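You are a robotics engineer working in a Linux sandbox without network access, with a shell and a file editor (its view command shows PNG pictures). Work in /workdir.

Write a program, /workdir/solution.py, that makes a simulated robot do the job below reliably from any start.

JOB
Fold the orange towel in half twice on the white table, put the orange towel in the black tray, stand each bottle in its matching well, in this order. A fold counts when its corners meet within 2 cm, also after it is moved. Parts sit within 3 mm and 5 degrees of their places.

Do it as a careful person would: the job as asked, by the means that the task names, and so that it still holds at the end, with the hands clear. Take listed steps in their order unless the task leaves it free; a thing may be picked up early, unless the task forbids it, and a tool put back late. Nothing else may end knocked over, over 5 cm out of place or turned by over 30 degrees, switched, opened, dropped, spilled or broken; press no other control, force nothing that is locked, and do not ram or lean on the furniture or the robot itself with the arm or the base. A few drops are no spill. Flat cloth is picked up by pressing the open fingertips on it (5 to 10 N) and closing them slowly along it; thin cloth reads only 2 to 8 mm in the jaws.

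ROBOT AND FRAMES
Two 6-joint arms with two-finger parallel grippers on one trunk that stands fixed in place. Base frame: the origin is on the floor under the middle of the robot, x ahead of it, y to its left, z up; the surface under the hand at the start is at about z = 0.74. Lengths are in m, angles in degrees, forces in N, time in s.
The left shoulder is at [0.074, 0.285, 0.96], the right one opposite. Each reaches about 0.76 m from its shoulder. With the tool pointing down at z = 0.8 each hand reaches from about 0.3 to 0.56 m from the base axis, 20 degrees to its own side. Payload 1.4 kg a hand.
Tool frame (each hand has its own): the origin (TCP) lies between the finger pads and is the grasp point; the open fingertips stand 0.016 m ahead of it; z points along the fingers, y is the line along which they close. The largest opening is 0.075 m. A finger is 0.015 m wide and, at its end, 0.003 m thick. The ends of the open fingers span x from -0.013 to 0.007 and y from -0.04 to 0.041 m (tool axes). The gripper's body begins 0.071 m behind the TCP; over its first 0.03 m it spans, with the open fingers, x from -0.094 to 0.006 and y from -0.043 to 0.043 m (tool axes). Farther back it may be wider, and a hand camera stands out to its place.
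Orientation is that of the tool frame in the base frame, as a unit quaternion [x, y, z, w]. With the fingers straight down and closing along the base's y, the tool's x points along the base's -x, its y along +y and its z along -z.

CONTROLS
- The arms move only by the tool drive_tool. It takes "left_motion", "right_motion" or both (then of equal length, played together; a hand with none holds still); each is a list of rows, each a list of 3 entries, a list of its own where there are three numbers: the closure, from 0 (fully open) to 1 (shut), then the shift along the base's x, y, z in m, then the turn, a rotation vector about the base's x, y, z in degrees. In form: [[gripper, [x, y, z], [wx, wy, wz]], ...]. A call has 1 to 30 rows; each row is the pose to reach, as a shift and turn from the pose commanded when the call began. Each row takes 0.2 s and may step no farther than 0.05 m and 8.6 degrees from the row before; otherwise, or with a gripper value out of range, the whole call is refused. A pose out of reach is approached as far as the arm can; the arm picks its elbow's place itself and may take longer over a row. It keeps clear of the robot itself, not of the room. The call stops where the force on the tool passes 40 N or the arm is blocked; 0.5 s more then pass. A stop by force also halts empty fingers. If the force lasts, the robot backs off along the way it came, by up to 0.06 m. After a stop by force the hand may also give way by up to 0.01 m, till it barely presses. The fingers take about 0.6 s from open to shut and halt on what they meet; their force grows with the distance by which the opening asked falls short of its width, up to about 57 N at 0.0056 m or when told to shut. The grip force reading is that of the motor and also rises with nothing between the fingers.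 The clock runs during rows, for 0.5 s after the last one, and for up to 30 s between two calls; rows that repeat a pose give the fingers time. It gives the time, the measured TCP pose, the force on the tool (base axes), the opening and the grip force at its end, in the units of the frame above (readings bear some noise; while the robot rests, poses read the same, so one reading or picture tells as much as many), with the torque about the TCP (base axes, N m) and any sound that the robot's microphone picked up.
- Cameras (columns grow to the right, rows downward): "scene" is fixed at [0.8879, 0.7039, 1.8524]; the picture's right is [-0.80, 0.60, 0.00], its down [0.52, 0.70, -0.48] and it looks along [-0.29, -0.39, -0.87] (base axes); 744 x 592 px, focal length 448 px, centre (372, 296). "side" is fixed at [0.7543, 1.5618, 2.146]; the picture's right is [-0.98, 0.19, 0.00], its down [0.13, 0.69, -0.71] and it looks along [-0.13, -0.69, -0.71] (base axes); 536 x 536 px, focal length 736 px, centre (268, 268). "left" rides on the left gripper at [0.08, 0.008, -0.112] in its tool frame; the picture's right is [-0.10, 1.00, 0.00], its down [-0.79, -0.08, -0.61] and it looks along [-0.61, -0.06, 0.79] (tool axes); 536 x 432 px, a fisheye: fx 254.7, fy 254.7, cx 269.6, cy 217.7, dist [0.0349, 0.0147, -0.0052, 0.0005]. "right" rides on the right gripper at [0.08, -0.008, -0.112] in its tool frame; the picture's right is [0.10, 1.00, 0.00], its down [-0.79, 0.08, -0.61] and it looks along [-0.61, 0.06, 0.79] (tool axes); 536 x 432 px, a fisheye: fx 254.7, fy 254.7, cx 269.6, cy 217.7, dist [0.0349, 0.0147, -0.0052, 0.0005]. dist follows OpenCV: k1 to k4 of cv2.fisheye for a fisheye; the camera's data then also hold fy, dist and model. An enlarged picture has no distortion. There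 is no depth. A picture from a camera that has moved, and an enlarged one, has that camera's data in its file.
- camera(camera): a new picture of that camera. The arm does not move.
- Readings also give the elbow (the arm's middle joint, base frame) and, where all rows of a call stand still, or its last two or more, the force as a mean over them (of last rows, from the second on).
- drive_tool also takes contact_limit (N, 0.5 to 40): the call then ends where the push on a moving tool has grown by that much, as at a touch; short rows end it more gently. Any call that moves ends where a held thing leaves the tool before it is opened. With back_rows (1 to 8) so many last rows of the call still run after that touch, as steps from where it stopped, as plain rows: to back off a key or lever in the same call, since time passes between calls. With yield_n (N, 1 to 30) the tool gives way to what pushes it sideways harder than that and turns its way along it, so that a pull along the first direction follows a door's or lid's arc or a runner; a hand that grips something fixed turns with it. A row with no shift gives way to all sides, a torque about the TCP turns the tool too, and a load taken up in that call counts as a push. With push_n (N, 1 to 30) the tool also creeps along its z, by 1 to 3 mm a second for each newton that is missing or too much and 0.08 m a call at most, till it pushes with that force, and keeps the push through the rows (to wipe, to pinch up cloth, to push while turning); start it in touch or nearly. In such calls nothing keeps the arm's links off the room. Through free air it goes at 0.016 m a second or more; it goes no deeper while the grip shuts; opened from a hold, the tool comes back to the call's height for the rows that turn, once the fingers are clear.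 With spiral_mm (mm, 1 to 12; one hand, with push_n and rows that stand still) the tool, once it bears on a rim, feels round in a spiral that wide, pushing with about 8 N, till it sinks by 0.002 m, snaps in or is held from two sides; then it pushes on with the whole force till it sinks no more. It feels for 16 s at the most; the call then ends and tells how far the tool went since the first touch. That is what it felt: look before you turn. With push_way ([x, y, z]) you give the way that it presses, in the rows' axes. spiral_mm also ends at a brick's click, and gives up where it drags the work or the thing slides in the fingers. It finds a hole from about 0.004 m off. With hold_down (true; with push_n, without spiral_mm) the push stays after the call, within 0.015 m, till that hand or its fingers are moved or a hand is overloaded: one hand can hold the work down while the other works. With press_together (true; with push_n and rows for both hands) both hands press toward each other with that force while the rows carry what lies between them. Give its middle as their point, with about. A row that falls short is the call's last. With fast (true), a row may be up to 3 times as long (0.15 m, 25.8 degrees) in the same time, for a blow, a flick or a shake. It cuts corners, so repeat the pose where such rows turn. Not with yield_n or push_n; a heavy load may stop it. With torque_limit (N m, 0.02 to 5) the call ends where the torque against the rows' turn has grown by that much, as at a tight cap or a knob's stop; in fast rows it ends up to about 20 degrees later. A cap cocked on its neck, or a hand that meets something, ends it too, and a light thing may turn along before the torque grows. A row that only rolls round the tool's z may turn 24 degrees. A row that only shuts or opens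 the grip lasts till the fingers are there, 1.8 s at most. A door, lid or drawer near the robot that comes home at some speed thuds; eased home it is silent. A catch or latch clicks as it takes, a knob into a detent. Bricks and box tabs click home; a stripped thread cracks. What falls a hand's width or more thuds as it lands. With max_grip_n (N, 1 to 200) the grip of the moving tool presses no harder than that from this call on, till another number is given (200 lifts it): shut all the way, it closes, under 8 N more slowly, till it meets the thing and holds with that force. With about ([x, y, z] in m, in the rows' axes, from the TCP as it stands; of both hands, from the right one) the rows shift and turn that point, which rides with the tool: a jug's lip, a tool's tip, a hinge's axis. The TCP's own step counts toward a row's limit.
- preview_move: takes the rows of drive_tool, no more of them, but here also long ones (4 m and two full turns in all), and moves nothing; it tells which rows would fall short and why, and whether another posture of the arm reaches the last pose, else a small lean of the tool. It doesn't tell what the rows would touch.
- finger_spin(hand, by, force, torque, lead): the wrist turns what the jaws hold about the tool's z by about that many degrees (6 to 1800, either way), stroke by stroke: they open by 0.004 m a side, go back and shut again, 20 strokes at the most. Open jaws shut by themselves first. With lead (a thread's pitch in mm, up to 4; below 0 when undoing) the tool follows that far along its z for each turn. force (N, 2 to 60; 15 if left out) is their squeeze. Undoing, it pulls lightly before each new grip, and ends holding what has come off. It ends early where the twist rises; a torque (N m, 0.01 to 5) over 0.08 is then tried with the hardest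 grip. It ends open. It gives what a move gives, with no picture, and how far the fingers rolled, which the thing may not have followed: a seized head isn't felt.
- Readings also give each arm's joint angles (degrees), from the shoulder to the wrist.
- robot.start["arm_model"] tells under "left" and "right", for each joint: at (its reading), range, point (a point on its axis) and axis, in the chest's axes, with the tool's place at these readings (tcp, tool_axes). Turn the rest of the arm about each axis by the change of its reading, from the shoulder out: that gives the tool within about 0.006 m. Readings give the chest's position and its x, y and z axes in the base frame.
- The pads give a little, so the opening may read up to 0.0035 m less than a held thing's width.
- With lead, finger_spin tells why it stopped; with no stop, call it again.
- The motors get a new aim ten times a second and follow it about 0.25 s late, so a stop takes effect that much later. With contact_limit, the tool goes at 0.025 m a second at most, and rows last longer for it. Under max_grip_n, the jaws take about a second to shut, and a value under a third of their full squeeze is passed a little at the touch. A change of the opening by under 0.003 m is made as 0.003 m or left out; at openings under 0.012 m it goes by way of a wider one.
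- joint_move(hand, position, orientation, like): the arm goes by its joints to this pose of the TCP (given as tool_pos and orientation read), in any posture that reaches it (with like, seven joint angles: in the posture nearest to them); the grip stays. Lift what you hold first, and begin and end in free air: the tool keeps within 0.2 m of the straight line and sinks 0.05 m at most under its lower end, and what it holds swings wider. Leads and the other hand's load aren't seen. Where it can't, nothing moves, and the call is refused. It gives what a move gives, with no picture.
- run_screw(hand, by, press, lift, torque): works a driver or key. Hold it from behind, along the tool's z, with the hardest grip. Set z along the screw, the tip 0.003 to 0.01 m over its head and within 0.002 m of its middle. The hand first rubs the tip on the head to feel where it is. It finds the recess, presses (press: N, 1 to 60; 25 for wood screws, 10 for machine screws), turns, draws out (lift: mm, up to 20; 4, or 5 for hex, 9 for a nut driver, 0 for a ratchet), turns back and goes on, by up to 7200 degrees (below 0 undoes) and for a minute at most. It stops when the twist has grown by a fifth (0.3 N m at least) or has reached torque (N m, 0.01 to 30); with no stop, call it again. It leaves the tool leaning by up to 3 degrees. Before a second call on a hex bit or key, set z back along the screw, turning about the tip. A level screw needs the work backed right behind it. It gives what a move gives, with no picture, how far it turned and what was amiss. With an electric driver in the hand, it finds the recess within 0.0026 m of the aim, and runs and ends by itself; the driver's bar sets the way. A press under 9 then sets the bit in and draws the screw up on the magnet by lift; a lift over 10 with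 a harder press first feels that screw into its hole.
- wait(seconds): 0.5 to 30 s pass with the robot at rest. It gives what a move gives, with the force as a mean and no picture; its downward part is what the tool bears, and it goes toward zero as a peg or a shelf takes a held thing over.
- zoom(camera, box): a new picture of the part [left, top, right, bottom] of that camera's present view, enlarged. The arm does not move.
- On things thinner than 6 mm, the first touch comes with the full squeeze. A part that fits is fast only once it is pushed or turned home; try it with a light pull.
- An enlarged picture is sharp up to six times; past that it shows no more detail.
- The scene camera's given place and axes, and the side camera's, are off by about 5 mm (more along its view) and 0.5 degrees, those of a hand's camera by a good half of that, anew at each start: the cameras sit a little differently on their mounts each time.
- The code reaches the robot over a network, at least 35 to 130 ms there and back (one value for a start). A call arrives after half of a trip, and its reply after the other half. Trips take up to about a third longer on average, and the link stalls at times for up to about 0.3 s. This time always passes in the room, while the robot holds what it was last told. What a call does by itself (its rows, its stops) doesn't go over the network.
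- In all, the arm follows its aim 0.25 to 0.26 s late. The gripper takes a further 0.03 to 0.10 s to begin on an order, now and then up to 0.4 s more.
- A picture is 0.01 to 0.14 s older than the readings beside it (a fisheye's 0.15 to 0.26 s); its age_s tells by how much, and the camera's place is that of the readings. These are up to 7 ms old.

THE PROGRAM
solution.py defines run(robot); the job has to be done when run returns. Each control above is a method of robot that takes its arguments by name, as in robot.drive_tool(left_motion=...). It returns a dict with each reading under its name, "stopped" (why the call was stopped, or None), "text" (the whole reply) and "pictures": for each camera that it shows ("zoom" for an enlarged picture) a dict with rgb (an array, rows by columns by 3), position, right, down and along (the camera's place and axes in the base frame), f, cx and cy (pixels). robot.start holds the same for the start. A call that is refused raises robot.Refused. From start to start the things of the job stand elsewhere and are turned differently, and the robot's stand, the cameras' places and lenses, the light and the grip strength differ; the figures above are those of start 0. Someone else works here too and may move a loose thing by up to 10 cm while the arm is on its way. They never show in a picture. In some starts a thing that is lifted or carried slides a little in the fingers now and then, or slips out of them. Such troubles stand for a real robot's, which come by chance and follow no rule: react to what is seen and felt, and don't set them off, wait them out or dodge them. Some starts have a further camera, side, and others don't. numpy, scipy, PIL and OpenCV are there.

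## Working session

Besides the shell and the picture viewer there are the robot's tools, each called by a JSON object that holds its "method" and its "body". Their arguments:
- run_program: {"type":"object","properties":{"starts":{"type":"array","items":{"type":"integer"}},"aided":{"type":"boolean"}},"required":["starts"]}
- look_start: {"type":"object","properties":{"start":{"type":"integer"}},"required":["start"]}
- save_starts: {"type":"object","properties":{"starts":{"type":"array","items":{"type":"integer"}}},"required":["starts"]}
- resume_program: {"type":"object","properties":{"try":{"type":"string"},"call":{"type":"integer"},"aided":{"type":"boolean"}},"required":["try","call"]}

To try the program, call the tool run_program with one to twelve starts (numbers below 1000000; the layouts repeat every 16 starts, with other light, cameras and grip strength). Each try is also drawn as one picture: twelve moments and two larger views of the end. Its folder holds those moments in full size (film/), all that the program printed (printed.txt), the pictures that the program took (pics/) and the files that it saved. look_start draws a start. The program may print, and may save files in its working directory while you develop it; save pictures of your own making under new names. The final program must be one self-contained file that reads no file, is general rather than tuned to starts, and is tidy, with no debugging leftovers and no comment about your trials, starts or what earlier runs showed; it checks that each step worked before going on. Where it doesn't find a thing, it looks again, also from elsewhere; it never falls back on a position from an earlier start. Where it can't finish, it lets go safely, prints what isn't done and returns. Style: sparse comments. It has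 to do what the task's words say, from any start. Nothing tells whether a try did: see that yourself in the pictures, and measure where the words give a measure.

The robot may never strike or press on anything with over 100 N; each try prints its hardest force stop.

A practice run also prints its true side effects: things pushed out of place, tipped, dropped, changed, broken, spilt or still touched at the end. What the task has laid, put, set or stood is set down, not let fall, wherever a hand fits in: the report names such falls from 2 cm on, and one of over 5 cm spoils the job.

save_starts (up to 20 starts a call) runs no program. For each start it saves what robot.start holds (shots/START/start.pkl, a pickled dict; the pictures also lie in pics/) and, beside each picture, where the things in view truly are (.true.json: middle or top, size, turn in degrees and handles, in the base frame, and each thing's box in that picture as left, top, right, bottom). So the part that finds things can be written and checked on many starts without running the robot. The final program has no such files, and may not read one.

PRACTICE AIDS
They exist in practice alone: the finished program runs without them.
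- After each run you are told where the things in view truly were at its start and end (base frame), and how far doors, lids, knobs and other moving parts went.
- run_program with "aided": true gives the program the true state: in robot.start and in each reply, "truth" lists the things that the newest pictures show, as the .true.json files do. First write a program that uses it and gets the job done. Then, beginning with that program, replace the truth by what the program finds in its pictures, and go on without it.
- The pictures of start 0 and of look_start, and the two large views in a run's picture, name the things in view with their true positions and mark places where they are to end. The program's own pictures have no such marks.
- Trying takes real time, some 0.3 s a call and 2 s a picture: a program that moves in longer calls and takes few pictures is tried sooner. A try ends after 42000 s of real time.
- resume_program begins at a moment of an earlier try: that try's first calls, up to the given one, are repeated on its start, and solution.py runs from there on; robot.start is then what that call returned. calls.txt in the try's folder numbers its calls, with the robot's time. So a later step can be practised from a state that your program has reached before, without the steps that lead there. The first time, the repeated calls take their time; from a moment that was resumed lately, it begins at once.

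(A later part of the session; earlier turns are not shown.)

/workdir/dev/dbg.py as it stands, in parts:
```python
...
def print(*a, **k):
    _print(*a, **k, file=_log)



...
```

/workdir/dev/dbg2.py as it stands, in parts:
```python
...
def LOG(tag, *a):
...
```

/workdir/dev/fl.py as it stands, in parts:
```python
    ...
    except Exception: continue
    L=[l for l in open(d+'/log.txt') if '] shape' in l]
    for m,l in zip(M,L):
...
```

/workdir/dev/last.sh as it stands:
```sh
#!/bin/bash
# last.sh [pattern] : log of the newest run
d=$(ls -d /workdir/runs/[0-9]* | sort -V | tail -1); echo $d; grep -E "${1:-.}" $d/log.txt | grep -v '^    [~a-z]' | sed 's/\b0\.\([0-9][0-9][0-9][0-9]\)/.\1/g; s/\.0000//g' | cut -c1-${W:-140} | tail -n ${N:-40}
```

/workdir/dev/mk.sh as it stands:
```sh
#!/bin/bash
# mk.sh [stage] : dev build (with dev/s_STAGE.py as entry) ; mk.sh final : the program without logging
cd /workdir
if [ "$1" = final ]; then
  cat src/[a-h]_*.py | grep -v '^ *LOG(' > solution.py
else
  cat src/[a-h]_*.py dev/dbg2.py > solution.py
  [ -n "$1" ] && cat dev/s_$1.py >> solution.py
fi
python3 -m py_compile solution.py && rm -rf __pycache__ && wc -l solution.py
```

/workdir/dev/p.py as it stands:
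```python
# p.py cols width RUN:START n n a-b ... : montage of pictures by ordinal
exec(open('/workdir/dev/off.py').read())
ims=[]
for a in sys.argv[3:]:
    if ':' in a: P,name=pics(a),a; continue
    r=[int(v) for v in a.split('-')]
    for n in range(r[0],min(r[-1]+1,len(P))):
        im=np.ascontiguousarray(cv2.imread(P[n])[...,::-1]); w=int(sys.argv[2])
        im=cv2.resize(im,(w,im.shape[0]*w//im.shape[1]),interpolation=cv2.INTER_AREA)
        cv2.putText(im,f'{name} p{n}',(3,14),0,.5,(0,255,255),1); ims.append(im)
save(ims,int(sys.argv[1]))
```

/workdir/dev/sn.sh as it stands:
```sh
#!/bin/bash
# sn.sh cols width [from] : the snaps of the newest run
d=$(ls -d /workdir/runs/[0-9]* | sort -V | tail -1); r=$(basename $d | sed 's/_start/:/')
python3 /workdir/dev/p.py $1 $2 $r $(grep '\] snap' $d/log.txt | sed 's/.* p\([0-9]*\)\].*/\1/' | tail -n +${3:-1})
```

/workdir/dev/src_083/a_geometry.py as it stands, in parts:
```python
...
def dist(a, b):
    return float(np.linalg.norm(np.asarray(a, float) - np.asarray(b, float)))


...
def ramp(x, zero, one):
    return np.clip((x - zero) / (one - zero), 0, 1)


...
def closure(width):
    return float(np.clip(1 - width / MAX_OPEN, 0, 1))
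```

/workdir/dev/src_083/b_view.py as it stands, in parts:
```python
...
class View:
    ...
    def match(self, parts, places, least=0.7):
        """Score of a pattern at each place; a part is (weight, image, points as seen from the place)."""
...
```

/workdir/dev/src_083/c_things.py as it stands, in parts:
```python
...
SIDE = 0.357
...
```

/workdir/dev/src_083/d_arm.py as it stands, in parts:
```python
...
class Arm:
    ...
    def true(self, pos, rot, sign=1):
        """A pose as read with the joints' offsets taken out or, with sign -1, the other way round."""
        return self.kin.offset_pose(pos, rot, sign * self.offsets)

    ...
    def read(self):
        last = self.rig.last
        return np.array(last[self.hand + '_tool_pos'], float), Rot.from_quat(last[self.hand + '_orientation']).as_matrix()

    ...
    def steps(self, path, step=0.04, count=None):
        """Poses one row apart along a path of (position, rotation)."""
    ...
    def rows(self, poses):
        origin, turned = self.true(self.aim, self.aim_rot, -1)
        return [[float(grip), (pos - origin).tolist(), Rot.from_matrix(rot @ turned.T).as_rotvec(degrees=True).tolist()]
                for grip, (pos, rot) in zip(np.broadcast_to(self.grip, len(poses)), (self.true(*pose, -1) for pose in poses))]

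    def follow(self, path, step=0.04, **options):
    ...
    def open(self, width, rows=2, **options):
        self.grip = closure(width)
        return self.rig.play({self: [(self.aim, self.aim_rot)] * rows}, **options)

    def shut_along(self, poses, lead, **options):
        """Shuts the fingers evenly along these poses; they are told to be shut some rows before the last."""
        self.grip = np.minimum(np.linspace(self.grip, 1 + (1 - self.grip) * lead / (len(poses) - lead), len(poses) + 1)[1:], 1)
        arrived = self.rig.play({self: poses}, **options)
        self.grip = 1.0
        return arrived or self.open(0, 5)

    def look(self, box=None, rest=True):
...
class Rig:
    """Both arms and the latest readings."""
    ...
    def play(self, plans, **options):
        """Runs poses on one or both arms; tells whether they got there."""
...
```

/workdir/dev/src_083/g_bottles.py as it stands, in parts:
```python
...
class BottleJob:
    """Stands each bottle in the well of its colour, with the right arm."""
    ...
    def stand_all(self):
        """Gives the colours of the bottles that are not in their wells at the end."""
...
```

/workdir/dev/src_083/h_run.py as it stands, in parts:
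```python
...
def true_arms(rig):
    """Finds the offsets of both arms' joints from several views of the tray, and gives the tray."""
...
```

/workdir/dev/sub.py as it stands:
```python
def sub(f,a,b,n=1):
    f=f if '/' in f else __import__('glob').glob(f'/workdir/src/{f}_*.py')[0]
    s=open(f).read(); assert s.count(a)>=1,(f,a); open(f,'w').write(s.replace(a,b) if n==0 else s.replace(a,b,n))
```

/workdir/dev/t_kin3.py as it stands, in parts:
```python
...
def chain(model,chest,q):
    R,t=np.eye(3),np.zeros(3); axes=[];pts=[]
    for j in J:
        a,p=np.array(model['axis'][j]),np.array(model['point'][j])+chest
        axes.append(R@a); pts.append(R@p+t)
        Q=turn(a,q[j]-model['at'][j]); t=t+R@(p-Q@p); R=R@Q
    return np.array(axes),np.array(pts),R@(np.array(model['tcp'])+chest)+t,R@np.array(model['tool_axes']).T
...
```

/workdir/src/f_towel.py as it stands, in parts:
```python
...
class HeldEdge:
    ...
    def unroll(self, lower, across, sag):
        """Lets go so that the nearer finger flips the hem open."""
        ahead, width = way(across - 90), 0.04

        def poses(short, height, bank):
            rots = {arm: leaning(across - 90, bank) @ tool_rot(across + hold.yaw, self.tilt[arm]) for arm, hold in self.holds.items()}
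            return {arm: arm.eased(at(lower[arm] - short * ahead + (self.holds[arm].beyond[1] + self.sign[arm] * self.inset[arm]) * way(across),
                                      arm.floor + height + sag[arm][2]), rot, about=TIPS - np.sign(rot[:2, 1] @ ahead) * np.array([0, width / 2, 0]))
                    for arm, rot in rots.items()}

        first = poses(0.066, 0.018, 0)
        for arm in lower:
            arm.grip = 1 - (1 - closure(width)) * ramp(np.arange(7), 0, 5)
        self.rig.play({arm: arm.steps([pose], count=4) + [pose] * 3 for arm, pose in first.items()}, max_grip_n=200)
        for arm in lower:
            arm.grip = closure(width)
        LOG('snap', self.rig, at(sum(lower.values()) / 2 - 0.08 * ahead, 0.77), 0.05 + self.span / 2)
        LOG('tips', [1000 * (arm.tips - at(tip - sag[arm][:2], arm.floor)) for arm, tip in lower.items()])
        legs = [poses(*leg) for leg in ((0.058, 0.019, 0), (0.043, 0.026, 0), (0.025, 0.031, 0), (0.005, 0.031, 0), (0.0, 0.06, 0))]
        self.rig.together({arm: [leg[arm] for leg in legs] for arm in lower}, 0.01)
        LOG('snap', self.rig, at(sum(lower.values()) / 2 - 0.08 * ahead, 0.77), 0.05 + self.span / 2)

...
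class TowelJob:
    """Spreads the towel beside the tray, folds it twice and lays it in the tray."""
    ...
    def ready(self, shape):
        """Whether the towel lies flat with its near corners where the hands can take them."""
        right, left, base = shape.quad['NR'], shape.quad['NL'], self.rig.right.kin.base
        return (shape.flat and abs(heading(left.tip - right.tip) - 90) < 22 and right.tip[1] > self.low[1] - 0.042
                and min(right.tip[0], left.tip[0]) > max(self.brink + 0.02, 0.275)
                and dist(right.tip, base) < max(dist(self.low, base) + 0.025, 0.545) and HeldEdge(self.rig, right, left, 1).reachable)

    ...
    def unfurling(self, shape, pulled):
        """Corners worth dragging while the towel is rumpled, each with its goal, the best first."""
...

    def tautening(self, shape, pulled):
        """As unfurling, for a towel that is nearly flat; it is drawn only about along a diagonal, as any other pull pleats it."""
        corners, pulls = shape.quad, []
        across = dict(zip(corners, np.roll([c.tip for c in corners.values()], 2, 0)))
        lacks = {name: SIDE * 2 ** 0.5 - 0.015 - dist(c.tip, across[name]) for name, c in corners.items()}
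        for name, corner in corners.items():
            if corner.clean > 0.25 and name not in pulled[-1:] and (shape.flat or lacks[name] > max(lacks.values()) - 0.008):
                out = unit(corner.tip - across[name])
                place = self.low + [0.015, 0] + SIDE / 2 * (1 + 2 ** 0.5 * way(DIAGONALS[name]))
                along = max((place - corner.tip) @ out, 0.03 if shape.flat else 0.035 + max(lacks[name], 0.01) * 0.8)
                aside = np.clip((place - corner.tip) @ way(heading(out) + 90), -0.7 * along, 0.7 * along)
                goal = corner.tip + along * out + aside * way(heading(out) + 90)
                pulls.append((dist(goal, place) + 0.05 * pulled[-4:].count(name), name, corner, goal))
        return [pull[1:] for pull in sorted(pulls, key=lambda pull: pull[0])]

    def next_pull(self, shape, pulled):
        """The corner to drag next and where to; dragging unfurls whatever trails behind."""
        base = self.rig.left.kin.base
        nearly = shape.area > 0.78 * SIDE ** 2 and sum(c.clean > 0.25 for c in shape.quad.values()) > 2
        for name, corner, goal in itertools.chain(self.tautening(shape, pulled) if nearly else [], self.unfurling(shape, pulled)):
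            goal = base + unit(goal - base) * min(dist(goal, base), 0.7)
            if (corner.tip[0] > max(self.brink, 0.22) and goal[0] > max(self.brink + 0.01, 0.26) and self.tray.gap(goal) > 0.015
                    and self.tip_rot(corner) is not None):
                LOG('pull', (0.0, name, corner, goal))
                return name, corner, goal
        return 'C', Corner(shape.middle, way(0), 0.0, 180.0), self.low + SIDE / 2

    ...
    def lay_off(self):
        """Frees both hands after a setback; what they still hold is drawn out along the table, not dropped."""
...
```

```bash
cd /workdir && python3 - <<'E'
exec(open('dev/sub.py').read())
sub('f', """            arm.grip = 1 - (1 - closure(width)) * ramp(np.arange(7), 0, 5)
        self.rig.play({arm: arm.steps([pose], count=4) + [pose] * 3 for arm, pose in first.items()}, max_grip_n=200)
        for arm in lower:
            arm.grip = closure(width)
""", """            arm.grip = np.linspace(1, closure(width), 6)
        self.rig.play({arm: arm.steps([pose], count=4) + [pose] * 3 for arm, pose in first.items()}, max_grip_n=200)
""")
sub('d', """        origin, turned = self.true(self.aim, self.aim_rot, -1)
        return [[float(grip), (pos - origin).tolist(), Rot.from_matrix(rot @ turned.T).as_rotvec(degrees=True).tolist()]
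                for grip, (pos, rot) in zip(np.broadcast_to(self.grip, len(poses)), (self.true(*pose, -1) for pose in poses))]
""", """        \"\"\"The rows for these poses; the grip may be a list of closures, of which the last one stays.\"\"\"
        origin, turned = self.true(self.aim, self.aim_rot, -1)
        grips = np.concatenate([np.atleast_1d(self.grip), np.full(len(poses), np.ravel(self.grip)[-1])])
        self.grip = float(grips[-1])
        return [[float(grip), (pos - origin).tolist(), Rot.from_matrix(rot @ turned.T).as_rotvec(degrees=True).tolist()]
                for grip, (pos, rot) in zip(grips, (self.true(*pose, -1) for pose in poses))]
""")
sub('d', """        arrived = self.rig.play({self: poses}, **options)
        self.grip = 1.0
        return arrived or self.open(0, 5)
""", """        return self.rig.play({self: poses}, **options) or self.open(0, 5)
""")
E
dev/mk.sh fl
```

```text
2034 solution.py
```

{"method": "resume_program", "body": {"try": "085_start7", "call": 103, "aided": true}}

```text
start 7: the program ran to its end; ended at 185 s after 24 calls; force stops 0; side effects: none; picture: runs/092_start7/film.png
truly, at the start (base frame, m): orange towel middle [0.398, 0.407, 0.759], its own corners [[0.324, 0.462, 0.743], [0.294, 0.348, 0.743], [0.573, 0.357, 0.745], [0.408, 0.523, 0.743]], 31% lying open; white table top [0.55, 0.115, 0.74], turned -90.0 degrees; black tray top [0.37, -0.108, 0.744], turned -90.0 degrees; glaze bottle middle [0.327, -0.305, 0.795], turned 20.0 degrees; polish bottle middle [0.395, -0.37, 0.795], turned 10.0 degrees; sealant bottle middle [0.257, -0.414, 0.79], turned 83.0 degrees; compound bottle middle [0.481, -0.403, 0.79], turned 16.0 degrees; wax bottle middle [0.638, -0.307, 0.785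], turned 86.0 degrees; black tray middle [0.37, -0.075, 0.755], turned -90.0 degrees
truly, at the end (base frame, m): orange towel middle [0.33, 0.287, 0.746], its own corners [[0.419, 0.452, 0.753], [0.407, 0.102, 0.756], [0.407, 0.109, 0.748], [0.415, 0.467, 0.744]], 51% lying open; white table top [0.55, 0.115, 0.74], turned -90.0 degrees; black tray top [0.37, -0.108, 0.744], turned -90.0 degrees; glaze bottle middle [0.327, -0.305, 0.795], turned 20.0 degrees; polish bottle middle [0.395, -0.37, 0.795], turned 10.0 degrees; sealant bottle middle [0.257, -0.414, 0.79], turned 83.0 degrees; compound bottle middle [0.481, -0.403, 0.79], turned 16.0 degrees; wax bottle middle [0.638, -0.307, 0.785], turned 86.0 degrees; timing belt middle [0.43, -0.735, 0.751], turned 0.0 degrees; black tray middle [0.37, -0.075, 0.755], turned -90.0 degrees
```

```bash
cd /workdir && dev/last.sh 'snap|tips|crash|Error' && dev/sn.sh 3 420 2
```

```text
/workdir/runs/092_start7
[3 p1] snap (405 114 750) (-154 28 196) (419 468 744) (-163 4 202)
[15 p5] tips (([-53.4  14.5  15.9] .0043 -21 20) ([-52.1 -27.1  14.1] .0043 -28 -1))
[16 p6] snap (405 112 750) (-55 5 1) (416 469 744) (-47 -13 18)
[18 p7] snap (406 109 749) (-59 -5 20) (415 467 744) (-59 -10 11)
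[18 p7] tips ([-47.8  12.5  12.2] [-48.  -31.5  15.4])
[20 p8] snap (407 110 750) (0 -6 9) (415 467 744) (4 -15 10)
[23 p9] snap (407 109 748) (0 -7 8) (415 467 744) (4 -15 9)
```

View /tmp/m.png

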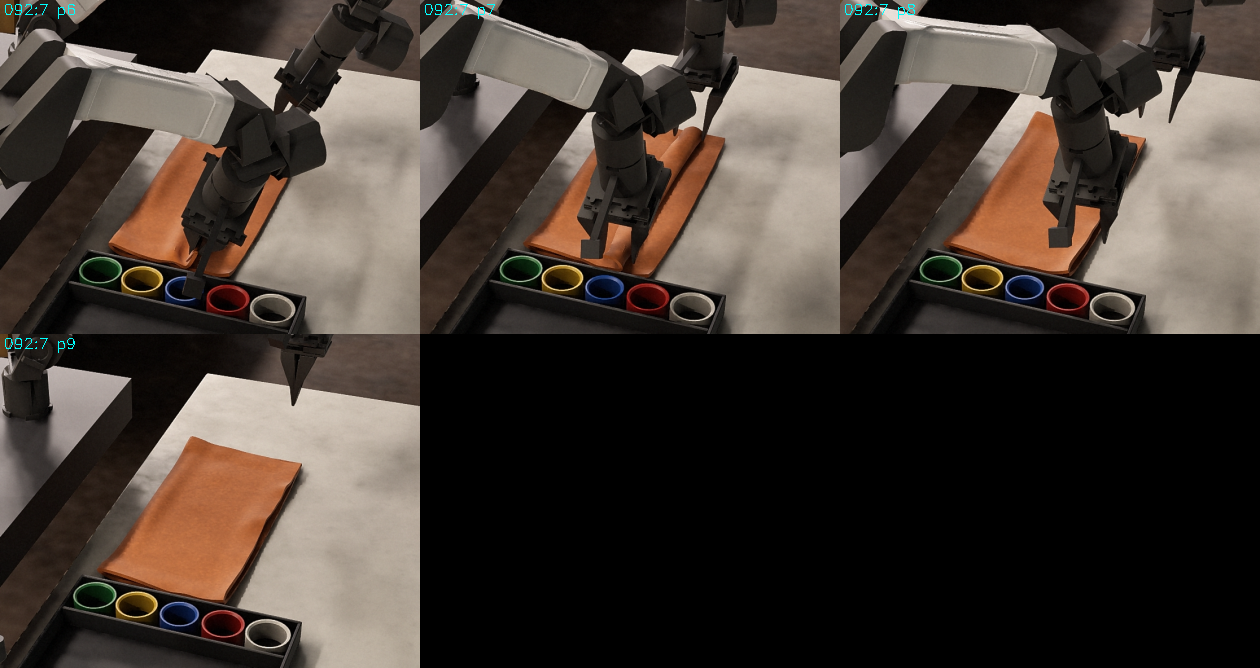

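```bash
cd /workdir && cp -r src dev/src_092 && python3 - <<'E'
exec(open('dev/sub.py').read())
sub('f', """max(self.brink + 0.02, 0.275)
                and dist(right.tip, base) < max(dist(self.low, base) + 0.025, 0.545) and HeldEdge""", """max(self.brink, 0.275)
                and dist(right.tip, base) < 0.572 and HeldEdge""")
sub('f', """    def tautening(self, shape, pulled):""", """    def tautening(self, shape, pulled, choosy):""")
sub('f', """            if corner.clean > 0.25 and name not in pulled[-1:] and (shape.flat or lacks[name] > max(lacks.values()) - 0.008):""",
"""            if corner.clean > 0.25 and not (choosy and (name in pulled[-1:] or not shape.flat and lacks[name] < max(lacks.values()) - 0.008)):""")
sub('f', """place = self.low + [0.015, 0] + SIDE""", """place = self.low + [0.005, -0.008] + SIDE""")
sub('f', """0.03 if shape.flat else 0.035 + max(lacks[name], 0.01) * 0.8)""", """0.03 if shape.flat else 0.035 + max(lacks[name], 0.01) * 0.8 + 0.005 * max(0, len(pulled) - 5))""")
sub('f', """        for name, corner, goal in itertools.chain(self.tautening(shape, pulled) if nearly else [], self.unfurling(shape, pulled)):
""", """        pulls = self.tautening(shape, pulled, True) + self.tautening(shape, pulled, False) if nearly else []
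        for name, corner, goal in itertools.chain(pulls, self.unfurling(shape, pulled)):
""")
sub('f', """            if (corner.tip[0] > max(self.brink, 0.22) and goal[0] > max(self.brink + 0.01, 0.26)""", """            if (corner.tip[0] > max(self.brink - 0.005, 0.22) and goal[0] > max(self.brink + 0.01, 0.26)""")
E
cat > dev/s_tb.py <<'E'


def stage(robot):
    rig = Rig(robot)
    job = TowelJob(rig, true_arms(rig))
    try:
        for job.folds, step in enumerate((job.fold_across, job.fold_along, job.stow)):
            LOG('stage', step.__name__)
            step()
    except Setback as setback:
        LOG('setback', setback)
        job.lay_off()
    LOG('stage', 'bottles')
    LOG('left', BottleJob(rig, job.tray).stand_all())
    LOG('snap', rig, job.tray.middle, 0.2)
E
dev/mk.sh tb
```

```text
2032 solution.py
```

{"method": "run_program", "body": {"starts": [0,1,2,3,5,6,8,9,10,12,13,14], "aided": true}}

```text
start 0: the program ran to its end; ended at 690 s after 502 calls; force stops 0; side effects: none; picture: runs/093_start0/film.png
truly, at the start (base frame, m): orange towel middle [0.423, 0.229, 0.76], its own corners [[0.398, 0.278, 0.743], [0.293, 0.218, 0.743], [0.557, 0.095, 0.746], [0.434, 0.325, 0.747]], 35% lying open; white table top [0.55, 0.065, 0.74], turned -90.0 degrees; black tray top [0.37, -0.158, 0.744], turned -90.0 degrees; glaze bottle middle [0.266, -0.332, 0.795], turned 4.0 degrees; polish bottle middle [0.383, -0.345, 0.795], turned -53.0 degrees; sealant bottle middle [0.661, -0.224, 0.79], turned -32.0 degrees; compound bottle middle [0.274, -0.435, 0.79], turned 103.0 degrees; wax bottle middle [0.682, -0.352, 0.785], turned -171.0 degrees; black tray middle [0.37, -0.125, 0.755], turned -90.0 degrees
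truly, at the end (base frame, m): orange towel middle [0.376, -0.156, 0.756], its own corners [[0.453, -0.074, 0.766], [0.466, -0.077, 0.759], [0.469, -0.085, 0.751], [0.455, -0.058, 0.748]], 27% lying open; white table top [0.55, 0.065, 0.74], turned -90.0 degrees; black tray top [0.37, -0.158, 0.744], turned -90.0 degrees; glaze bottle middle [0.478, -0.006, 0.799], turned 104.0 degrees; polish bottle middle [0.424, -0.006, 0.799], turned -3.0 degrees; sealant bottle middle [0.371, -0.005, 0.794], turned -1.0 degrees; compound bottle middle [0.315, -0.006, 0.794], turned 153.0 degrees; wax bottle middle [0.263, -0.005, 0.789], turned -91.0 degrees; black tray middle [0.37, -0.125, 0.755], turned -90.0 degrees

start 1: the program ran to its end; ended at 737 s after 509 calls; force stops 0; side effects: none; picture: runs/093_start1/film.png
truly, at the start (base frame, m): orange towel middle [0.506, 0.284, 0.761], its own corners [[0.497, 0.341, 0.743], [0.38, 0.297, 0.743], [0.609, 0.182, 0.745], [0.541, 0.387, 0.744]], 31% lying open; white table top [0.6, 0.065, 0.74], turned -90.0 degrees; black tray top [0.42, -0.158, 0.744], turned -90.0 degrees; glaze bottle middle [0.331, -0.355, 0.795], turned 174.0 degrees; polish bottle middle [0.449, -0.423, 0.795], turned 26.0 degrees; sealant bottle middle [0.375, -0.418, 0.79], turned -113.0 degrees; compound bottle middle [0.449, -0.331, 0.79], turned 153.0 degrees; wax bottle middle [0.698, -0.322, 0.785], turned 121.0 degrees; black tray middle [0.42, -0.125, 0.755], turned -90.0 degrees
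truly, at the end (base frame, m): orange towel middle [0.455, 0.293, 0.756], its own corners [[0.527, 0.324, 0.743], [0.313, 0.105, 0.748], [0.478, 0.228, 0.743], [0.541, 0.411, 0.743]], 40% lying open; white table top [0.6, 0.065, 0.74], turned -90.0 degrees; black tray top [0.42, -0.158, 0.744], turned -90.0 degrees; glaze bottle middle [0.53, -0.006, 0.799], turned -126.0 degrees; polish bottle middle [0.473, -0.006, 0.799], turned 46.0 degrees; sealant bottle middle [0.42, -0.006, 0.794], turned -54.0 degrees; compound bottle middle [0.366, -0.006, 0.794], turned -177.0 degrees; wax bottle middle [0.313, -0.004, 0.789], turned 171.0 degrees; black tray middle [0.42, -0.125, 0.755], turned -90.0 degrees

start 2: the program ran to its end; ended at 662 s after 473 calls; force stops 0; side effects: none; picture: runs/093_start2/film.png
truly, at the start (base frame, m): orange towel middle [0.401, 0.299, 0.761], its own corners [[0.381, 0.376, 0.743], [0.305, 0.28, 0.743], [0.555, 0.202, 0.746], [0.42, 0.399, 0.753]], 31% lying open; white table top [0.5, 0.165, 0.74], turned -90.0 degrees; black tray top [0.32, -0.058, 0.744], turned -90.0 degrees; glaze bottle middle [0.23, -0.24, 0.795], turned -153.0 degrees; polish bottle middle [0.319, -0.304, 0.795], turned 35.0 degrees; sealant bottle middle [0.592, -0.2, 0.79], turned -62.0 degrees; compound bottle middle [0.459, -0.337, 0.79], turned 74.0 degrees; wax bottle middle [0.611, -0.043, 0.785], turned -3.0 degrees; black tray middle [0.32, -0.025, 0.755], turned -90.0 degrees; timing belt middle [0.38, -0.685, 0.751], turned 0.0 degrees; brown kit box lid flap middle [0.335, -0.791, 0.741], turned to 0.0 degrees (shut 90.0, open 0.0)
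truly, at the end (base frame, m): orange towel middle [0.327, -0.063, 0.757], its own corners [[0.417, 0.014, 0.762], [0.418, 0.011, 0.756], [0.417, 0.025, 0.752], [0.399, 0.022, 0.767]], 25% lying open; white table top [0.5, 0.165, 0.74], turned -90.0 degrees; black tray top [0.32, -0.058, 0.744], turned -90.0 degrees; glaze bottle middle [0.429, 0.094, 0.799], turned -10.0 degrees; polish bottle middle [0.373, 0.095, 0.799], turned 14.0 degrees; sealant bottle middle [0.321, 0.094, 0.794], turned -45.0 degrees; compound bottle middle [0.266, 0.094, 0.794], turned -8.0 degrees; wax bottle middle [0.213, 0.094, 0.789], turned 126.0 degrees; black tray middle [0.32, -0.025, 0.755], turned -90.0 degrees
truly, parts that move: brown kit box lid flap turns from 90 (shut) to 0 (open) degrees: 0 at the start, 0 to 0 on the way, 0 at the end

start 3: the program ran to its end; ended at 659 s after 480 calls; force stops 0; side effects: none; picture: runs/093_start3/film.png
truly, at the start (base frame, m): orange towel middle [0.486, 0.254, 0.76], its own corners [[0.396, 0.308, 0.743], [0.38, 0.19, 0.743], [0.67, 0.215, 0.745], [0.472, 0.356, 0.745]], 33% lying open; white table top [0.6, 0.065, 0.74], turned -90.0 degrees; black tray top [0.42, -0.158, 0.744], turned -90.0 degrees; glaze bottle middle [0.506, -0.456, 0.795], turned -60.0 degrees; polish bottle middle [0.4, -0.483, 0.795], turned 138.0 degrees; sealant bottle middle [0.682, -0.286, 0.79], turned 160.0 degrees; compound bottle middle [0.368, -0.352, 0.79], turned 158.0 degrees; wax bottle middle [0.59, -0.333, 0.785], turned 37.0 degrees; black tray middle [0.42, -0.125, 0.755], turned -90.0 degrees; timing belt middle [0.48, -0.785, 0.751], turned 0.0 degrees; brown kit box lid flap middle [0.435, -0.891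, 0.741], turned to 0.0 degrees (shut 90.0, open 0.0)
truly, at the end (base frame, m): orange towel middle [0.428, 0.195, 0.754], its own corners [[0.305, 0.281, 0.75], [0.52, 0.279, 0.751], [0.515, 0.27, 0.745], [0.297, 0.281, 0.743]], 32% lying open; white table top [0.6, 0.065, 0.74], turned -90.0 degrees; black tray top [0.42, -0.158, 0.744], turned -90.0 degrees; glaze bottle middle [0.529, -0.006, 0.799], turned -10.0 degrees; polish bottle middle [0.474, -0.007, 0.799], turned 169.0 degrees; sealant bottle middle [0.421, -0.006, 0.794], turned 170.0 degrees; compound bottle middle [0.366, -0.006, 0.794], turned 168.0 degrees; wax bottle middle [0.313, -0.005, 0.789], turned 86.0 degrees; black tray middle [0.42, -0.125, 0.755], turned -90.0 degrees
truly, parts that move: brown kit box lid flap turns from 90 (shut) to 0 (open) degrees: 0 at the start, 0 to 0 on the way, 0 at the end

start 5: the program ran to its end; ended at 784 s after 550 calls; force stops 0; side effects: none; picture: runs/093_start5/film.png
truly, at the start (base frame, m): orange towel middle [0.368, 0.237, 0.761], its own corners [[0.336, 0.307, 0.743], [0.25, 0.215, 0.743], [0.524, 0.147, 0.746], [0.393, 0.35, 0.746]], 30% lying open; white table top [0.5, 0.015, 0.74], turned -90.0 degrees; black tray top [0.32, -0.208, 0.744], turned -90.0 degrees; glaze bottle middle [0.297, -0.411, 0.795], turned -22.0 degrees; polish bottle middle [0.202, -0.494, 0.795], turned -43.0 degrees; sealant bottle middle [0.614, -0.326, 0.79], turned 104.0 degrees; compound bottle middle [0.535, -0.355, 0.79], turned 24.0 degrees; wax bottle middle [0.464, -0.414, 0.785], turned -92.0 degrees; black tray middle [0.32, -0.175, 0.755], turned -90.0 degrees; timing belt middle [0.38, -0.835, 0.751],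 turned 0.0 degrees
truly, at the end (base frame, m): orange towel middle [0.329, -0.212, 0.756], its own corners [[0.418, -0.133, 0.76], [0.424, -0.14, 0.752], [0.414, -0.124, 0.75], [0.41, -0.132, 0.765]], 27% lying open; white table top [0.5, 0.015, 0.74], turned -90.0 degrees; black tray top [0.32, -0.208, 0.744], turned -90.0 degrees; glaze bottle middle [0.428, -0.056, 0.799], turned -163.0 degrees; polish bottle middle [0.374, -0.056, 0.799], turned -151.0 degrees; sealant bottle middle [0.319, -0.055, 0.794], turned -27.0 degrees; compound bottle middle [0.266, -0.056, 0.794], turned -48.0 degrees; wax bottle middle [0.213, -0.054, 0.789], turned 28.0 degrees; black tray middle [0.32, -0.175, 0.755], turned -90.0 degrees

start 6: the program ran to its end; ended at 594 s after 446 calls; force stops 0; side effects: none; picture: runs/093_start6/film.png
truly, at the start (base frame, m): orange towel middle [0.469, 0.289, 0.76], its own corners [[0.447, 0.352, 0.743], [0.341, 0.279, 0.743], [0.599, 0.153, 0.746], [0.488, 0.399, 0.746]], 35% lying open; white table top [0.6, 0.065, 0.74], turned -90.0 degrees; black tray top [0.42, -0.158, 0.744], turned -90.0 degrees; glaze bottle middle [0.252, -0.382, 0.795], turned -143.0 degrees; polish bottle middle [0.349, -0.343, 0.795], turned -166.0 degrees; sealant bottle middle [0.665, -0.273, 0.79], turned 138.0 degrees; compound bottle middle [0.419, -0.407, 0.79], turned -111.0 degrees; wax bottle middle [0.562, -0.37, 0.785], turned 127.0 degrees; black tray middle [0.42, -0.125, 0.755], turned -90.0 degrees; timing belt middle [0.48, -0.785, 0.751], turned 0.0 degrees; brown kit box lid flap middle [0.435, -0.891, 0.741], turned to 0.0 degrees (shut 90.0, open 0.0)
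truly, at the end (base frame, m): orange towel middle [0.442, -0.163, 0.757], its own corners [[0.527, -0.081, 0.762], [0.533, -0.087, 0.754], [0.531, -0.07, 0.75], [0.511, -0.077, 0.766]], 26% lying open; white table top [0.6, 0.065, 0.74], turned -90.0 degrees; black tray top [0.42, -0.158, 0.744], turned -90.0 degrees; glaze bottle middle [0.529, -0.006, 0.799], turned -13.0 degrees; polish bottle middle [0.474, -0.007, 0.799], turned -166.0 degrees; sealant bottle middle [0.421, -0.006, 0.794], turned 148.0 degrees; compound bottle middle [0.366, -0.007, 0.794], turned -81.0 degrees; wax bottle middle [0.312, -0.006, 0.789], turned 177.0 degrees; black tray middle [0.42, -0.125, 0.755], turned -90.0 degrees
truly, parts that move: brown kit box lid flap turns from 90 (shut) to 0 (open) degrees: 0 at the start, 0 to 0 on the way, 0 at the end

start 8: the program ran to its end; ended at 779 s after 549 calls; force stops 0; side effects: none; picture: runs/093_start8/film.png
truly, at the start (base frame, m): orange towel middle [0.514, 0.331, 0.757], its own corners [[0.42, 0.381, 0.743], [0.425, 0.267, 0.743], [0.696, 0.282, 0.746], [0.507, 0.446, 0.744]], 37% lying open; white table top [0.6, 0.165, 0.74], turned -90.0 degrees; black tray top [0.42, -0.058, 0.744], turned -90.0 degrees; glaze bottle middle [0.317, -0.303, 0.795], turned -42.0 degrees; polish bottle middle [0.559, -0.305, 0.795], turned 73.0 degrees; sealant bottle middle [0.497, -0.231, 0.79], turned 166.0 degrees; compound bottle middle [0.666, -0.306, 0.79], turned -68.0 degrees; wax bottle middle [0.35, -0.231, 0.785], turned 157.0 degrees; black tray middle [0.42, -0.025, 0.755], turned -90.0 degrees; timing belt middle [0.48, -0.685, 0.751], turned 0.0 degrees; brown kit box lid flap middle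 [0.435, -0.791, 0.741], turned to 0.0 degrees (shut 90.0, open 0.0)
truly, at the end (base frame, m): orange towel middle [0.413, -0.063, 0.758], its own corners [[0.487, 0.029, 0.76], [0.483, 0.029, 0.754], [0.476, 0.044, 0.751], [0.467, 0.038, 0.765]], 26% lying open; white table top [0.6, 0.165, 0.74], turned -90.0 degrees; black tray top [0.42, -0.058, 0.744], turned -90.0 degrees; glaze bottle middle [0.528, 0.096, 0.799], turned 38.0 degrees; polish bottle middle [0.474, 0.094, 0.799], turned 112.0 degrees; sealant bottle middle [0.421, 0.094, 0.794], turned 156.0 degrees; compound bottle middle [0.366, 0.096, 0.794], turned -48.0 degrees; wax bottle middle [0.312, 0.094, 0.789], turned 147.0 degrees; black tray middle [0.42, -0.025, 0.755], turned -90.0 degrees
truly, parts that move: brown kit box lid flap turns from 90 (shut) to 0 (open) degrees: 0 at the start, 0 to 0 on the way, 0 at the end

start 9: the program ran to its end; ended at 718 s after 514 calls; force stops 0; side effects: none; picture: runs/093_start9/film.png
truly, at the start (base frame, m): orange towel middle [0.547, 0.208, 0.759], its own corners [[0.536, 0.275, 0.744], [0.444, 0.196, 0.743], [0.683, 0.078, 0.745], [0.569, 0.313, 0.745]], 33% lying open; white table top [0.65, 0.015, 0.74], turned -90.0 degrees; black tray top [0.47, -0.208, 0.744], turned -90.0 degrees; glaze bottle middle [0.366, -0.401, 0.795], turned -32.0 degrees; polish bottle middle [0.578, -0.475, 0.795], turned -21.0 degrees; sealant bottle middle [0.5, -0.46, 0.79], turned -180.0 degrees; compound bottle middle [0.461, -0.383, 0.79], turned -35.0 degrees; wax bottle middle [0.689, -0.463, 0.785], turned 178.0 degrees; black tray middle [0.47, -0.175, 0.755], turned -90.0 degrees
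truly, at the end (base frame, m): orange towel middle [0.475, -0.207, 0.756], its own corners [[0.563, -0.124, 0.757], [0.569, -0.14, 0.756], [0.562, -0.123, 0.752], [0.551, -0.115, 0.761]], 27% lying open; white table top [0.65, 0.015, 0.74], turned -90.0 degrees; black tray top [0.467, -0.202, 0.744], turned -91.0 degrees; glaze bottle middle [0.579, -0.053, 0.799], turned 16.0 degrees; polish bottle middle [0.524, -0.051, 0.799], turned -22.0 degrees; sealant bottle middle [0.469, -0.05, 0.794], turned -150.0 degrees; compound bottle middle [0.415, -0.048, 0.794], turned -26.0 degrees; wax bottle middle [0.362, -0.046, 0.789], turned -163.0 degrees; black tray middle [0.468, -0.169, 0.755], turned -91.0 degrees

start 10: the program ran to its end; ended at 640 s after 481 calls; force stops 0; side effects: none; picture: runs/093_start10/film.png
truly, at the start (base frame, m): orange towel middle [0.391, 0.441, 0.758], its own corners [[0.297, 0.494, 0.743], [0.282, 0.376, 0.743], [0.572, 0.387, 0.745], [0.384, 0.566, 0.743]], 36% lying open; white table top [0.5, 0.165, 0.74], turned -90.0 degrees; black tray top [0.32, -0.058, 0.744], turned -90.0 degrees; glaze bottle middle [0.537, -0.105, 0.795], turned 32.0 degrees; polish bottle middle [0.228, -0.286, 0.795], turned -157.0 degrees; sealant bottle middle [0.314, -0.278, 0.79], turned -179.0 degrees; compound bottle middle [0.374, -0.335, 0.79], turned 69.0 degrees; wax bottle middle [0.691, -0.154, 0.785], turned -141.0 degrees; black tray middle [0.32, -0.025, 0.755], turned -90.0 degrees
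truly, at the end (base frame, m): orange towel middle [0.346, -0.089, 0.757], its own corners [[0.43, -0.005, 0.76], [0.438, -0.008, 0.752], [0.432, -0.004, 0.749], [0.414, -0.001, 0.766]], 26% lying open; white table top [0.5, 0.165, 0.74], turned -90.0 degrees; black tray top [0.32, -0.058, 0.744], turned -90.0 degrees; glaze bottle middle [0.428, 0.093, 0.799], turned 62.0 degrees; polish bottle middle [0.373, 0.095, 0.799], turned 63.0 degrees; sealant bottle middle [0.319, 0.094, 0.794], turned 161.0 degrees; compound bottle middle [0.265, 0.094, 0.794], turned 59.0 degrees; wax bottle middle [0.213, 0.095, 0.789], turned 9.0 degrees; black tray middle [0.32, -0.025, 0.755], turned -90.0 degrees
truly, parts that move: brown kit box lid flap turns from 90 (shut) to 0 (open) degrees: 0 at the start, 0 to 0 on the way, 0 at the end

start 12: the program ran to its end; ended at 722 s after 509 calls; force stops 0; side effects: none; picture: runs/093_start12/film.png
truly, at the start (base frame, m): orange towel middle [0.568, 0.34, 0.758], its own corners [[0.517, 0.393, 0.743], [0.452, 0.284, 0.743], [0.734, 0.286, 0.746], [0.581, 0.444, 0.743]], 36% lying open; white table top [0.65, 0.115, 0.74], turned -90.0 degrees; black tray top [0.47, -0.108, 0.744], turned -90.0 degrees; glaze bottle middle [0.397, -0.325, 0.795], turned 175.0 degrees; polish bottle middle [0.549, -0.28, 0.795], turned -102.0 degrees; sealant bottle middle [0.729, -0.203, 0.79], turned 67.0 degrees; compound bottle middle [0.321, -0.295, 0.79], turned -160.0 degrees; wax bottle middle [0.527, -0.355, 0.785], turned 179.0 degrees; black tray middle [0.47, -0.075, 0.755], turned -90.0 degrees; timing belt middle [0.53, -0.735, 0.751], turned 0.0 degrees; brown kit box lid flap middle [0.485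, -0.841, 0.741], turned to 0.0 degrees (shut 90.0, open 0.0); brown kit box left lid wing middle [0.374, -0.943, 0.741], turned to 0.0 degrees (shut 90.0, open 0.0)
truly, at the end (base frame, m): orange towel middle [0.46, -0.113, 0.758], its own corners [[0.522, -0.015, 0.758], [0.525, -0.022, 0.754], [0.522, -0.003, 0.75], [0.502, -0.009, 0.767]], 25% lying open; white table top [0.65, 0.115, 0.74], turned -90.0 degrees; black tray top [0.47, -0.108, 0.744], turned -90.0 degrees; glaze bottle middle [0.58, 0.044, 0.799], turned 164.0 degrees; polish bottle middle [0.526, 0.045, 0.799], turned -99.0 degrees; sealant bottle middle [0.471, 0.045, 0.794], turned 52.0 degrees; compound bottle middle [0.417, 0.044, 0.794], turned -124.0 degrees; wax bottle middle [0.363, 0.044, 0.789], turned -161.0 degrees; black tray middle [0.47, -0.075, 0.755], turned -90.0 degrees
truly, parts that move: brown kit box lid flap turns from 90 (shut) to 0 (open) degrees: 0 at the start, 0 to 0 on the way, 0 at the end; brown kit box left lid wing turns from 90 (shut) to 0 (open) degrees: 0 at the start, 0 to 0 on the way, 0 at the end

start 13: the program ran to its end; ended at 802 s after 534 calls; force stops 0; side effects: none; picture: runs/093_start13/film.png
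truly, at the start (base frame, m): orange towel middle [0.463, 0.168, 0.761], its own corners [[0.446, 0.237, 0.743], [0.363, 0.152, 0.743], [0.596, 0.103, 0.743], [0.467, 0.261, 0.757]], 29% lying open; white table top [0.65, 0.015, 0.74], turned -90.0 degrees; black tray top [0.47, -0.208, 0.744], turned -90.0 degrees; glaze bottle middle [0.339, -0.383, 0.795], turned 102.0 degrees; polish bottle middle [0.507, -0.378, 0.795], turned -86.0 degrees; sealant bottle middle [0.317, -0.462, 0.79], turned 25.0 degrees; compound bottle middle [0.4, -0.479, 0.79], turned -57.0 degrees; wax bottle middle [0.639, -0.391, 0.785], turned -43.0 degrees; black tray middle [0.47, -0.175, 0.755], turned -90.0 degrees
truly, at the end (base frame, m): orange towel middle [0.529, 0.18, 0.757], its own corners [[0.526, 0.206, 0.748], [0.345, 0.084, 0.766], [0.551, 0.284, 0.749], [0.625, 0.246, 0.743]], 31% lying open; white table top [0.65, 0.015, 0.74], turned -90.0 degrees; black tray top [0.47, -0.208, 0.744], turned -90.0 degrees; glaze bottle middle [0.579, -0.056, 0.799], turned 152.0 degrees; polish bottle middle [0.525, -0.055, 0.799], turned -66.0 degrees; sealant bottle middle [0.47, -0.056, 0.794], turned 56.0 degrees; compound bottle middle [0.415, -0.056, 0.794], turned -27.0 degrees; wax bottle middle [0.363, -0.056, 0.789], turned -23.0 degrees; black tray middle [0.47, -0.175, 0.755], turned -90.0 degrees

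start 14: the program ran to its end; ended at 769 s after 570 calls; force stops 0; side effects: none; picture: runs/093_start14/film.png
truly, at the start (base frame, m): orange towel middle [0.505, 0.301, 0.761], its own corners [[0.462, 0.36, 0.743], [0.394, 0.252, 0.743], [0.676, 0.253, 0.745], [0.519, 0.42, 0.744]], 30% lying open; white table top [0.65, 0.115, 0.74], turned -90.0 degrees; black tray top [0.47, -0.108, 0.744], turned -90.0 degrees; glaze bottle middle [0.437, -0.388, 0.795], turned -154.0 degrees; polish bottle middle [0.514, -0.387, 0.795], turned -126.0 degrees; sealant bottle middle [0.534, -0.306, 0.79], turned -42.0 degrees; compound bottle middle [0.339, -0.334, 0.79], turned 60.0 degrees; wax bottle middle [0.788, -0.207, 0.785], turned 98.0 degrees; black tray middle [0.47, -0.075, 0.755], turned -90.0 degrees
truly, at the end (base frame, m): orange towel middle [0.477, -0.09, 0.758], its own corners [[0.525, 0.007, 0.769], [0.524, 0.003, 0.762], [0.519, 0.007, 0.759], [0.508, 0.007, 0.768]], 25% lying open; white table top [0.65, 0.115, 0.74], turned -90.0 degrees; black tray top [0.47, -0.108, 0.744], turned -90.0 degrees; glaze bottle middle [0.579, 0.044, 0.799], turned -100.0 degrees; polish bottle middle [0.525, 0.046, 0.799], turned -106.0 degrees; sealant bottle middle [0.471, 0.045, 0.794], turned -32.0 degrees; compound bottle middle [0.416, 0.044, 0.794], turned 80.0 degrees; wax bottle middle [0.363, 0.044, 0.789], turned 107.0 degrees; black tray middle [0.47, -0.075, 0.755], turned -90.0 degrees
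```

```bash
cd /workdir; W=260 python3 dev/sum.py 093 3
```

```text
== 093_start0
  36/p11 fold_across: 35 L 68 NR 76 FR 97 NR 93 NL 97 FL 97 FR 99
  188/p39 fold1:
  238/p53 fold_along: 52 (184 372) 933 85 (417 64 743) (-5 -10 6) (433 419 745) (4 -16 12) slide 50 (183 362) 897 91 (370 265 745) (15 3 12) (695 274 743) (10 -5 6)
== 093_start1
  36/p11 fold_across: 31 L 66 NR 88 FR 90 NL 86 FR 88 FL 93 NL 86 FR 89 NR 91 FR 90 FL 95 NL 87 FR 89 FL 95 NL 88 NR hoist !339 towel would not lie flat;
  347/p63 bottles: g !359 green bottle is not betwee; g w r b y
== 093_start2
  36/p11 fold_across: 31 L 61 NR 70 FR 87 FL 96 FR 99
  132/p28 fold1:
  183/p42 fold_along: 52 (182 365) 959 87 (420 178 749) (-5 -1 9) (434 532 744) (-3 -7 12) slide 51 (179 369) 941 91 (380 359 744) (6 -5 16) (723 369 749) (3 -6 9)
== 093_start3
  36/p11 fold_across: 33 L 63 NR 77 FR 87 FL 89 NL 93 NR 97 FR 99 FL 99
  201/p40 fold1:
  252/p54 fold_along: 51 (183 373) 930 91 (454 74 747) (5 -3 16) (469 429 743) (-3 -11 12) slide 51 (178 369) 937 89 (379 271 743) (10 -4 11) (723 250 747) (2 6 16)
== 093_start5
  36/p11 fold_across: 30 L 66 NR 91 FR 98
  103/p24 fold1:
  154/p38 fold_along: 52 (182 366) 944 87 (419 12 748) (-2 -6 6) (435 371 743) (4 -18 12) slide 50 (177 362) 941 89 (375 212 743) (17 4 11) (719 202 747) (7 -2 8)
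== 093_start6
  36/p11 fold_across: 35 L 81 NR 93 FR 99
  96/p22 fold1:
  147/p36 fold_along: 51 (177 363) 957 87 (436 64 745) (-6 -4 8) (449 421 745) (-3 -12 10) slide 52 (176 363) 951 91 (370 256 744) (12 -2 10) (716 268 745) (5 -6 8)
== 093_start8
  36/p11 fold_across: 37 L 65 NR 77 FR 85 FL 85 NL 91 NR 98 FR 98
  173/p35 fold1:
  223/p49 fold_along: 52 (179 373) 952 93 (469 183 750) (-5 -9 9) (447 529 747) (-10 -6 5) slide 52 (180 373) 935 91 (368 359 747) (5 -10 5) (712 369 750) (8 -5 9)
== 093_start9
  36/p11 fold_across: 33 L 70 NR 88 FR 93 NL 87 FR 90 FL 97
  157/p32 fold1:
  218/p48 fold_along: 50 (181 369) 949 89 (496 35 749) (-8 -8 13) (497 389 743) (0 -15 11) slide 50 (178 367) 936 90 (367 214 743) (15 0 10) (707 216 749) (9 -7 13)
== 093_start10
  36/p11 fold_across: 36 L !51 fingers did not catch towe; 40 L 62 NR 93 FR 99
  116/p25 fold1:
  172/p40 fold_along: 51 (181 361) 942 89 (410 176 745) (0 -3 9) (417 533 743) (0 -11 10) slide 51 (178 364) 946 91 (366 358 743) (11 0 9) (711 363 745) (4 0 9)
== 093_start12
  36/p11 fold_across: 36 L 79 NL 90 NR 97 FR !105 fingers did not catch towe; 97 FR 95 NR 98
  150/p30 fold1:
  205/p45 fold_along: 50 (188 368) 946 93 (517 139 747) (0 3 8) (518 491 746) (-2 -2 11) slide 50 (181 363) 928 85 (399 328 746) (2 -2 8) (730 282 746) (-2 0 9)
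== 093_start13
  36/p11 fold_across: 29 L 45 NR 55 FL 56 NL 78 NR 79 FL 88 NL 90 NR 91 FR 97 NL 95 FR 93 L 94 NR 84 FR 00 NL 97 L hoist !353 towel would not lie flat;
  361/p63 bottles: w r !399 red bottle is not where it; r b y g
== 093_start14
  36/p11 fold_across: 30 L 53 NR 63 NL 70 FR 80 NR 66 NL 96 FR 96 NR 98
  193/p38 fold1:
  244/p52 fold_along: 51 (179 364) 955 88 (488 126 748) (-1 -2 6) (496 480 744) (-1 -5 8) slide 50 (178 361) 946 89 (360 314 744) (4 -1 8) (701 309 747) (2 -2 7)
```

```bash
cd /workdir && cat > dev/s2.py <<'E'
# s2.py RUN [starts]: corner offsets after fold 1, after the swivel, after fold 2, before and after stowing
import sys,glob,re
for d in sorted(glob.glob(f'/workdir/runs/{sys.argv[1]}_start*'),key=lambda d:int(d.split('start')[-1])):
    if len(sys.argv)>2 and d.split('start')[-1] not in sys.argv[2:]: continue
    L=open(d+'/log.txt').read().split('\n'); out=[]
    for i,l in enumerate(L):
        if '] oblong' in l or '] stowed' in l:
            s=next((x for x in (L[i+1:i+3] if 'oblong' in l else L[i-1:i-3:-1]) if '] snap' in x),'')
            m=re.match(r'\[(\d+) p(\d+)\] snap (.*)',s)
            if m:
                t=m.group(3)
                t=re.sub(r'\(\d+ -?\d+ 7\d\d\) ','',t).replace('(','').replace(')',',').replace('ALL ','')
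                out.append(f'{m.group(1)}:{"T" if "stowed" in l else ""} {t}')
        if '] setback' in l: out.append('!'+l.split('setback the')[-1][:22])
    print(d.split('start')[-1].rjust(3),' | '.join(out).replace(', ',',').replace(',,','').replace(', |',' |')[:330])
E
python3 dev/s2.py 093
```

```text
  0 245: -5 -10 6,4 -16 12,| 257: 15 3 12,10 -5 6,| 317: 14 11 -4 4,5 3 11,-3 -2 18| 328: 15 11 -6 4,5 2 11,-3 -2 18| 354:T 31 15 -27 3,12 -19 11,-1 -16 18
  1 ! towel would not lie f | ! green bottle is not b
  2 190: -5 -1 9,-3 -7 12,| 202: 6 -5 16,3 -6 9,| 262: 19 3 -3 5,1 -5 10,-16 -2 17| 270: 18 2 -4 5,0 -5 10,-16 0 16| 296:T 22 2 -14 4,1 -11 10,-17 -3 15| ! red bottle left the f | !re is no room to move 
  3 259: 5 -3 16,-3 -11 12,| 270: 10 -4 11,2 6 16,| ! towel did not lie dow
  5 161: -2 -6 6,4 -18 12,| 173: 17 4 11,7 -2 8,| 243: 12 9 -3 5,2 1 11,-2 -8 17| 254: 12 8 -3 5,2 1 11,-3 -7 17| 280:T 19 10 -16 2,4 -9 10,-4 -8 15| ! red bottle left the f | ! white bottle left the | ![544 p136] setback ano
  6 154: -6 -4 8,-3 -12 10,| 166: 12 -2 10,5 -6 8,| 226: 22 3 -4 5,-7 -1 14,-19 -6 20| 237: 22 3 -4 5,-7 1 14,-19 -2 20| 268:T 24 2 -17 4,-4 -11 12,-20 -7 16| ! blue bottle is not wh
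  8 230: -5 -9 9,-10 -6 5,| 241: 5 -10 5,8 -5 9,| 301: 17 4 -1 6,11 -6 7,-4 2 13| 312: 16 4 -3 6,9 -9 8,-4 1 13| 338:T 22 7 -15 3,11 -15 9,-9 -6 14| ! white bottle is not w | ! white bottle left the | ! white bottle is not w
  9 225: -8 -8 13,0 -15 11,| 236: 15 0 10,9 -7 13,| 296: 24 10 -3 7,-3 9 9,-10 11 14| 307: 25 9 -6 7,-2 9 9,-8 12 14| 333:T 30 7 -16 4,1 -1 5,-11 8 9
 10 ! fingers did not catch | 179: 0 -3 9,0 -11 10,| 191: 11 0 9,4 0 9,| 261: 27 4 0 6,-10 -2 13,-23 -4 18| 272: 26 4 -1 6,-10 1 12,-22 2 18| 298:T 25 6 -4 3,-2 -1 11,-18 3 17| ! towel hangs out of th | ! blue bottle is not wh
 12 ! fingers did not catch | 209: 0 3 8,-2 -2 11,| 220: 2 -2 8,-2 0 9,| 275: 25 -2 0 5,-7 1 10,-24 5 18| 283: 25 -2 0 5,-7 3 11,-23 11 18| 309:T 26 3 -18 4,0 -12 8,-20 -6 17| ! yellow bottle left th | !re is no room to move 
 13 ! towel would not lie f | ! red bottle is not whe
 14 251: -1 -2 6,-1 -5 8,| 262: 4 -1 8,2 -2 7,| 322: 14 0 0 6,5 -6 10,-9 -4 17| 333: 16 1 -1 6,4 -8 10,-10 -1 17| 359:T 19 5 -14 2,6 -13 11,-12 -6 16| ! red bottle is not whe | !re is no room to move  | ! green bottle left the
```

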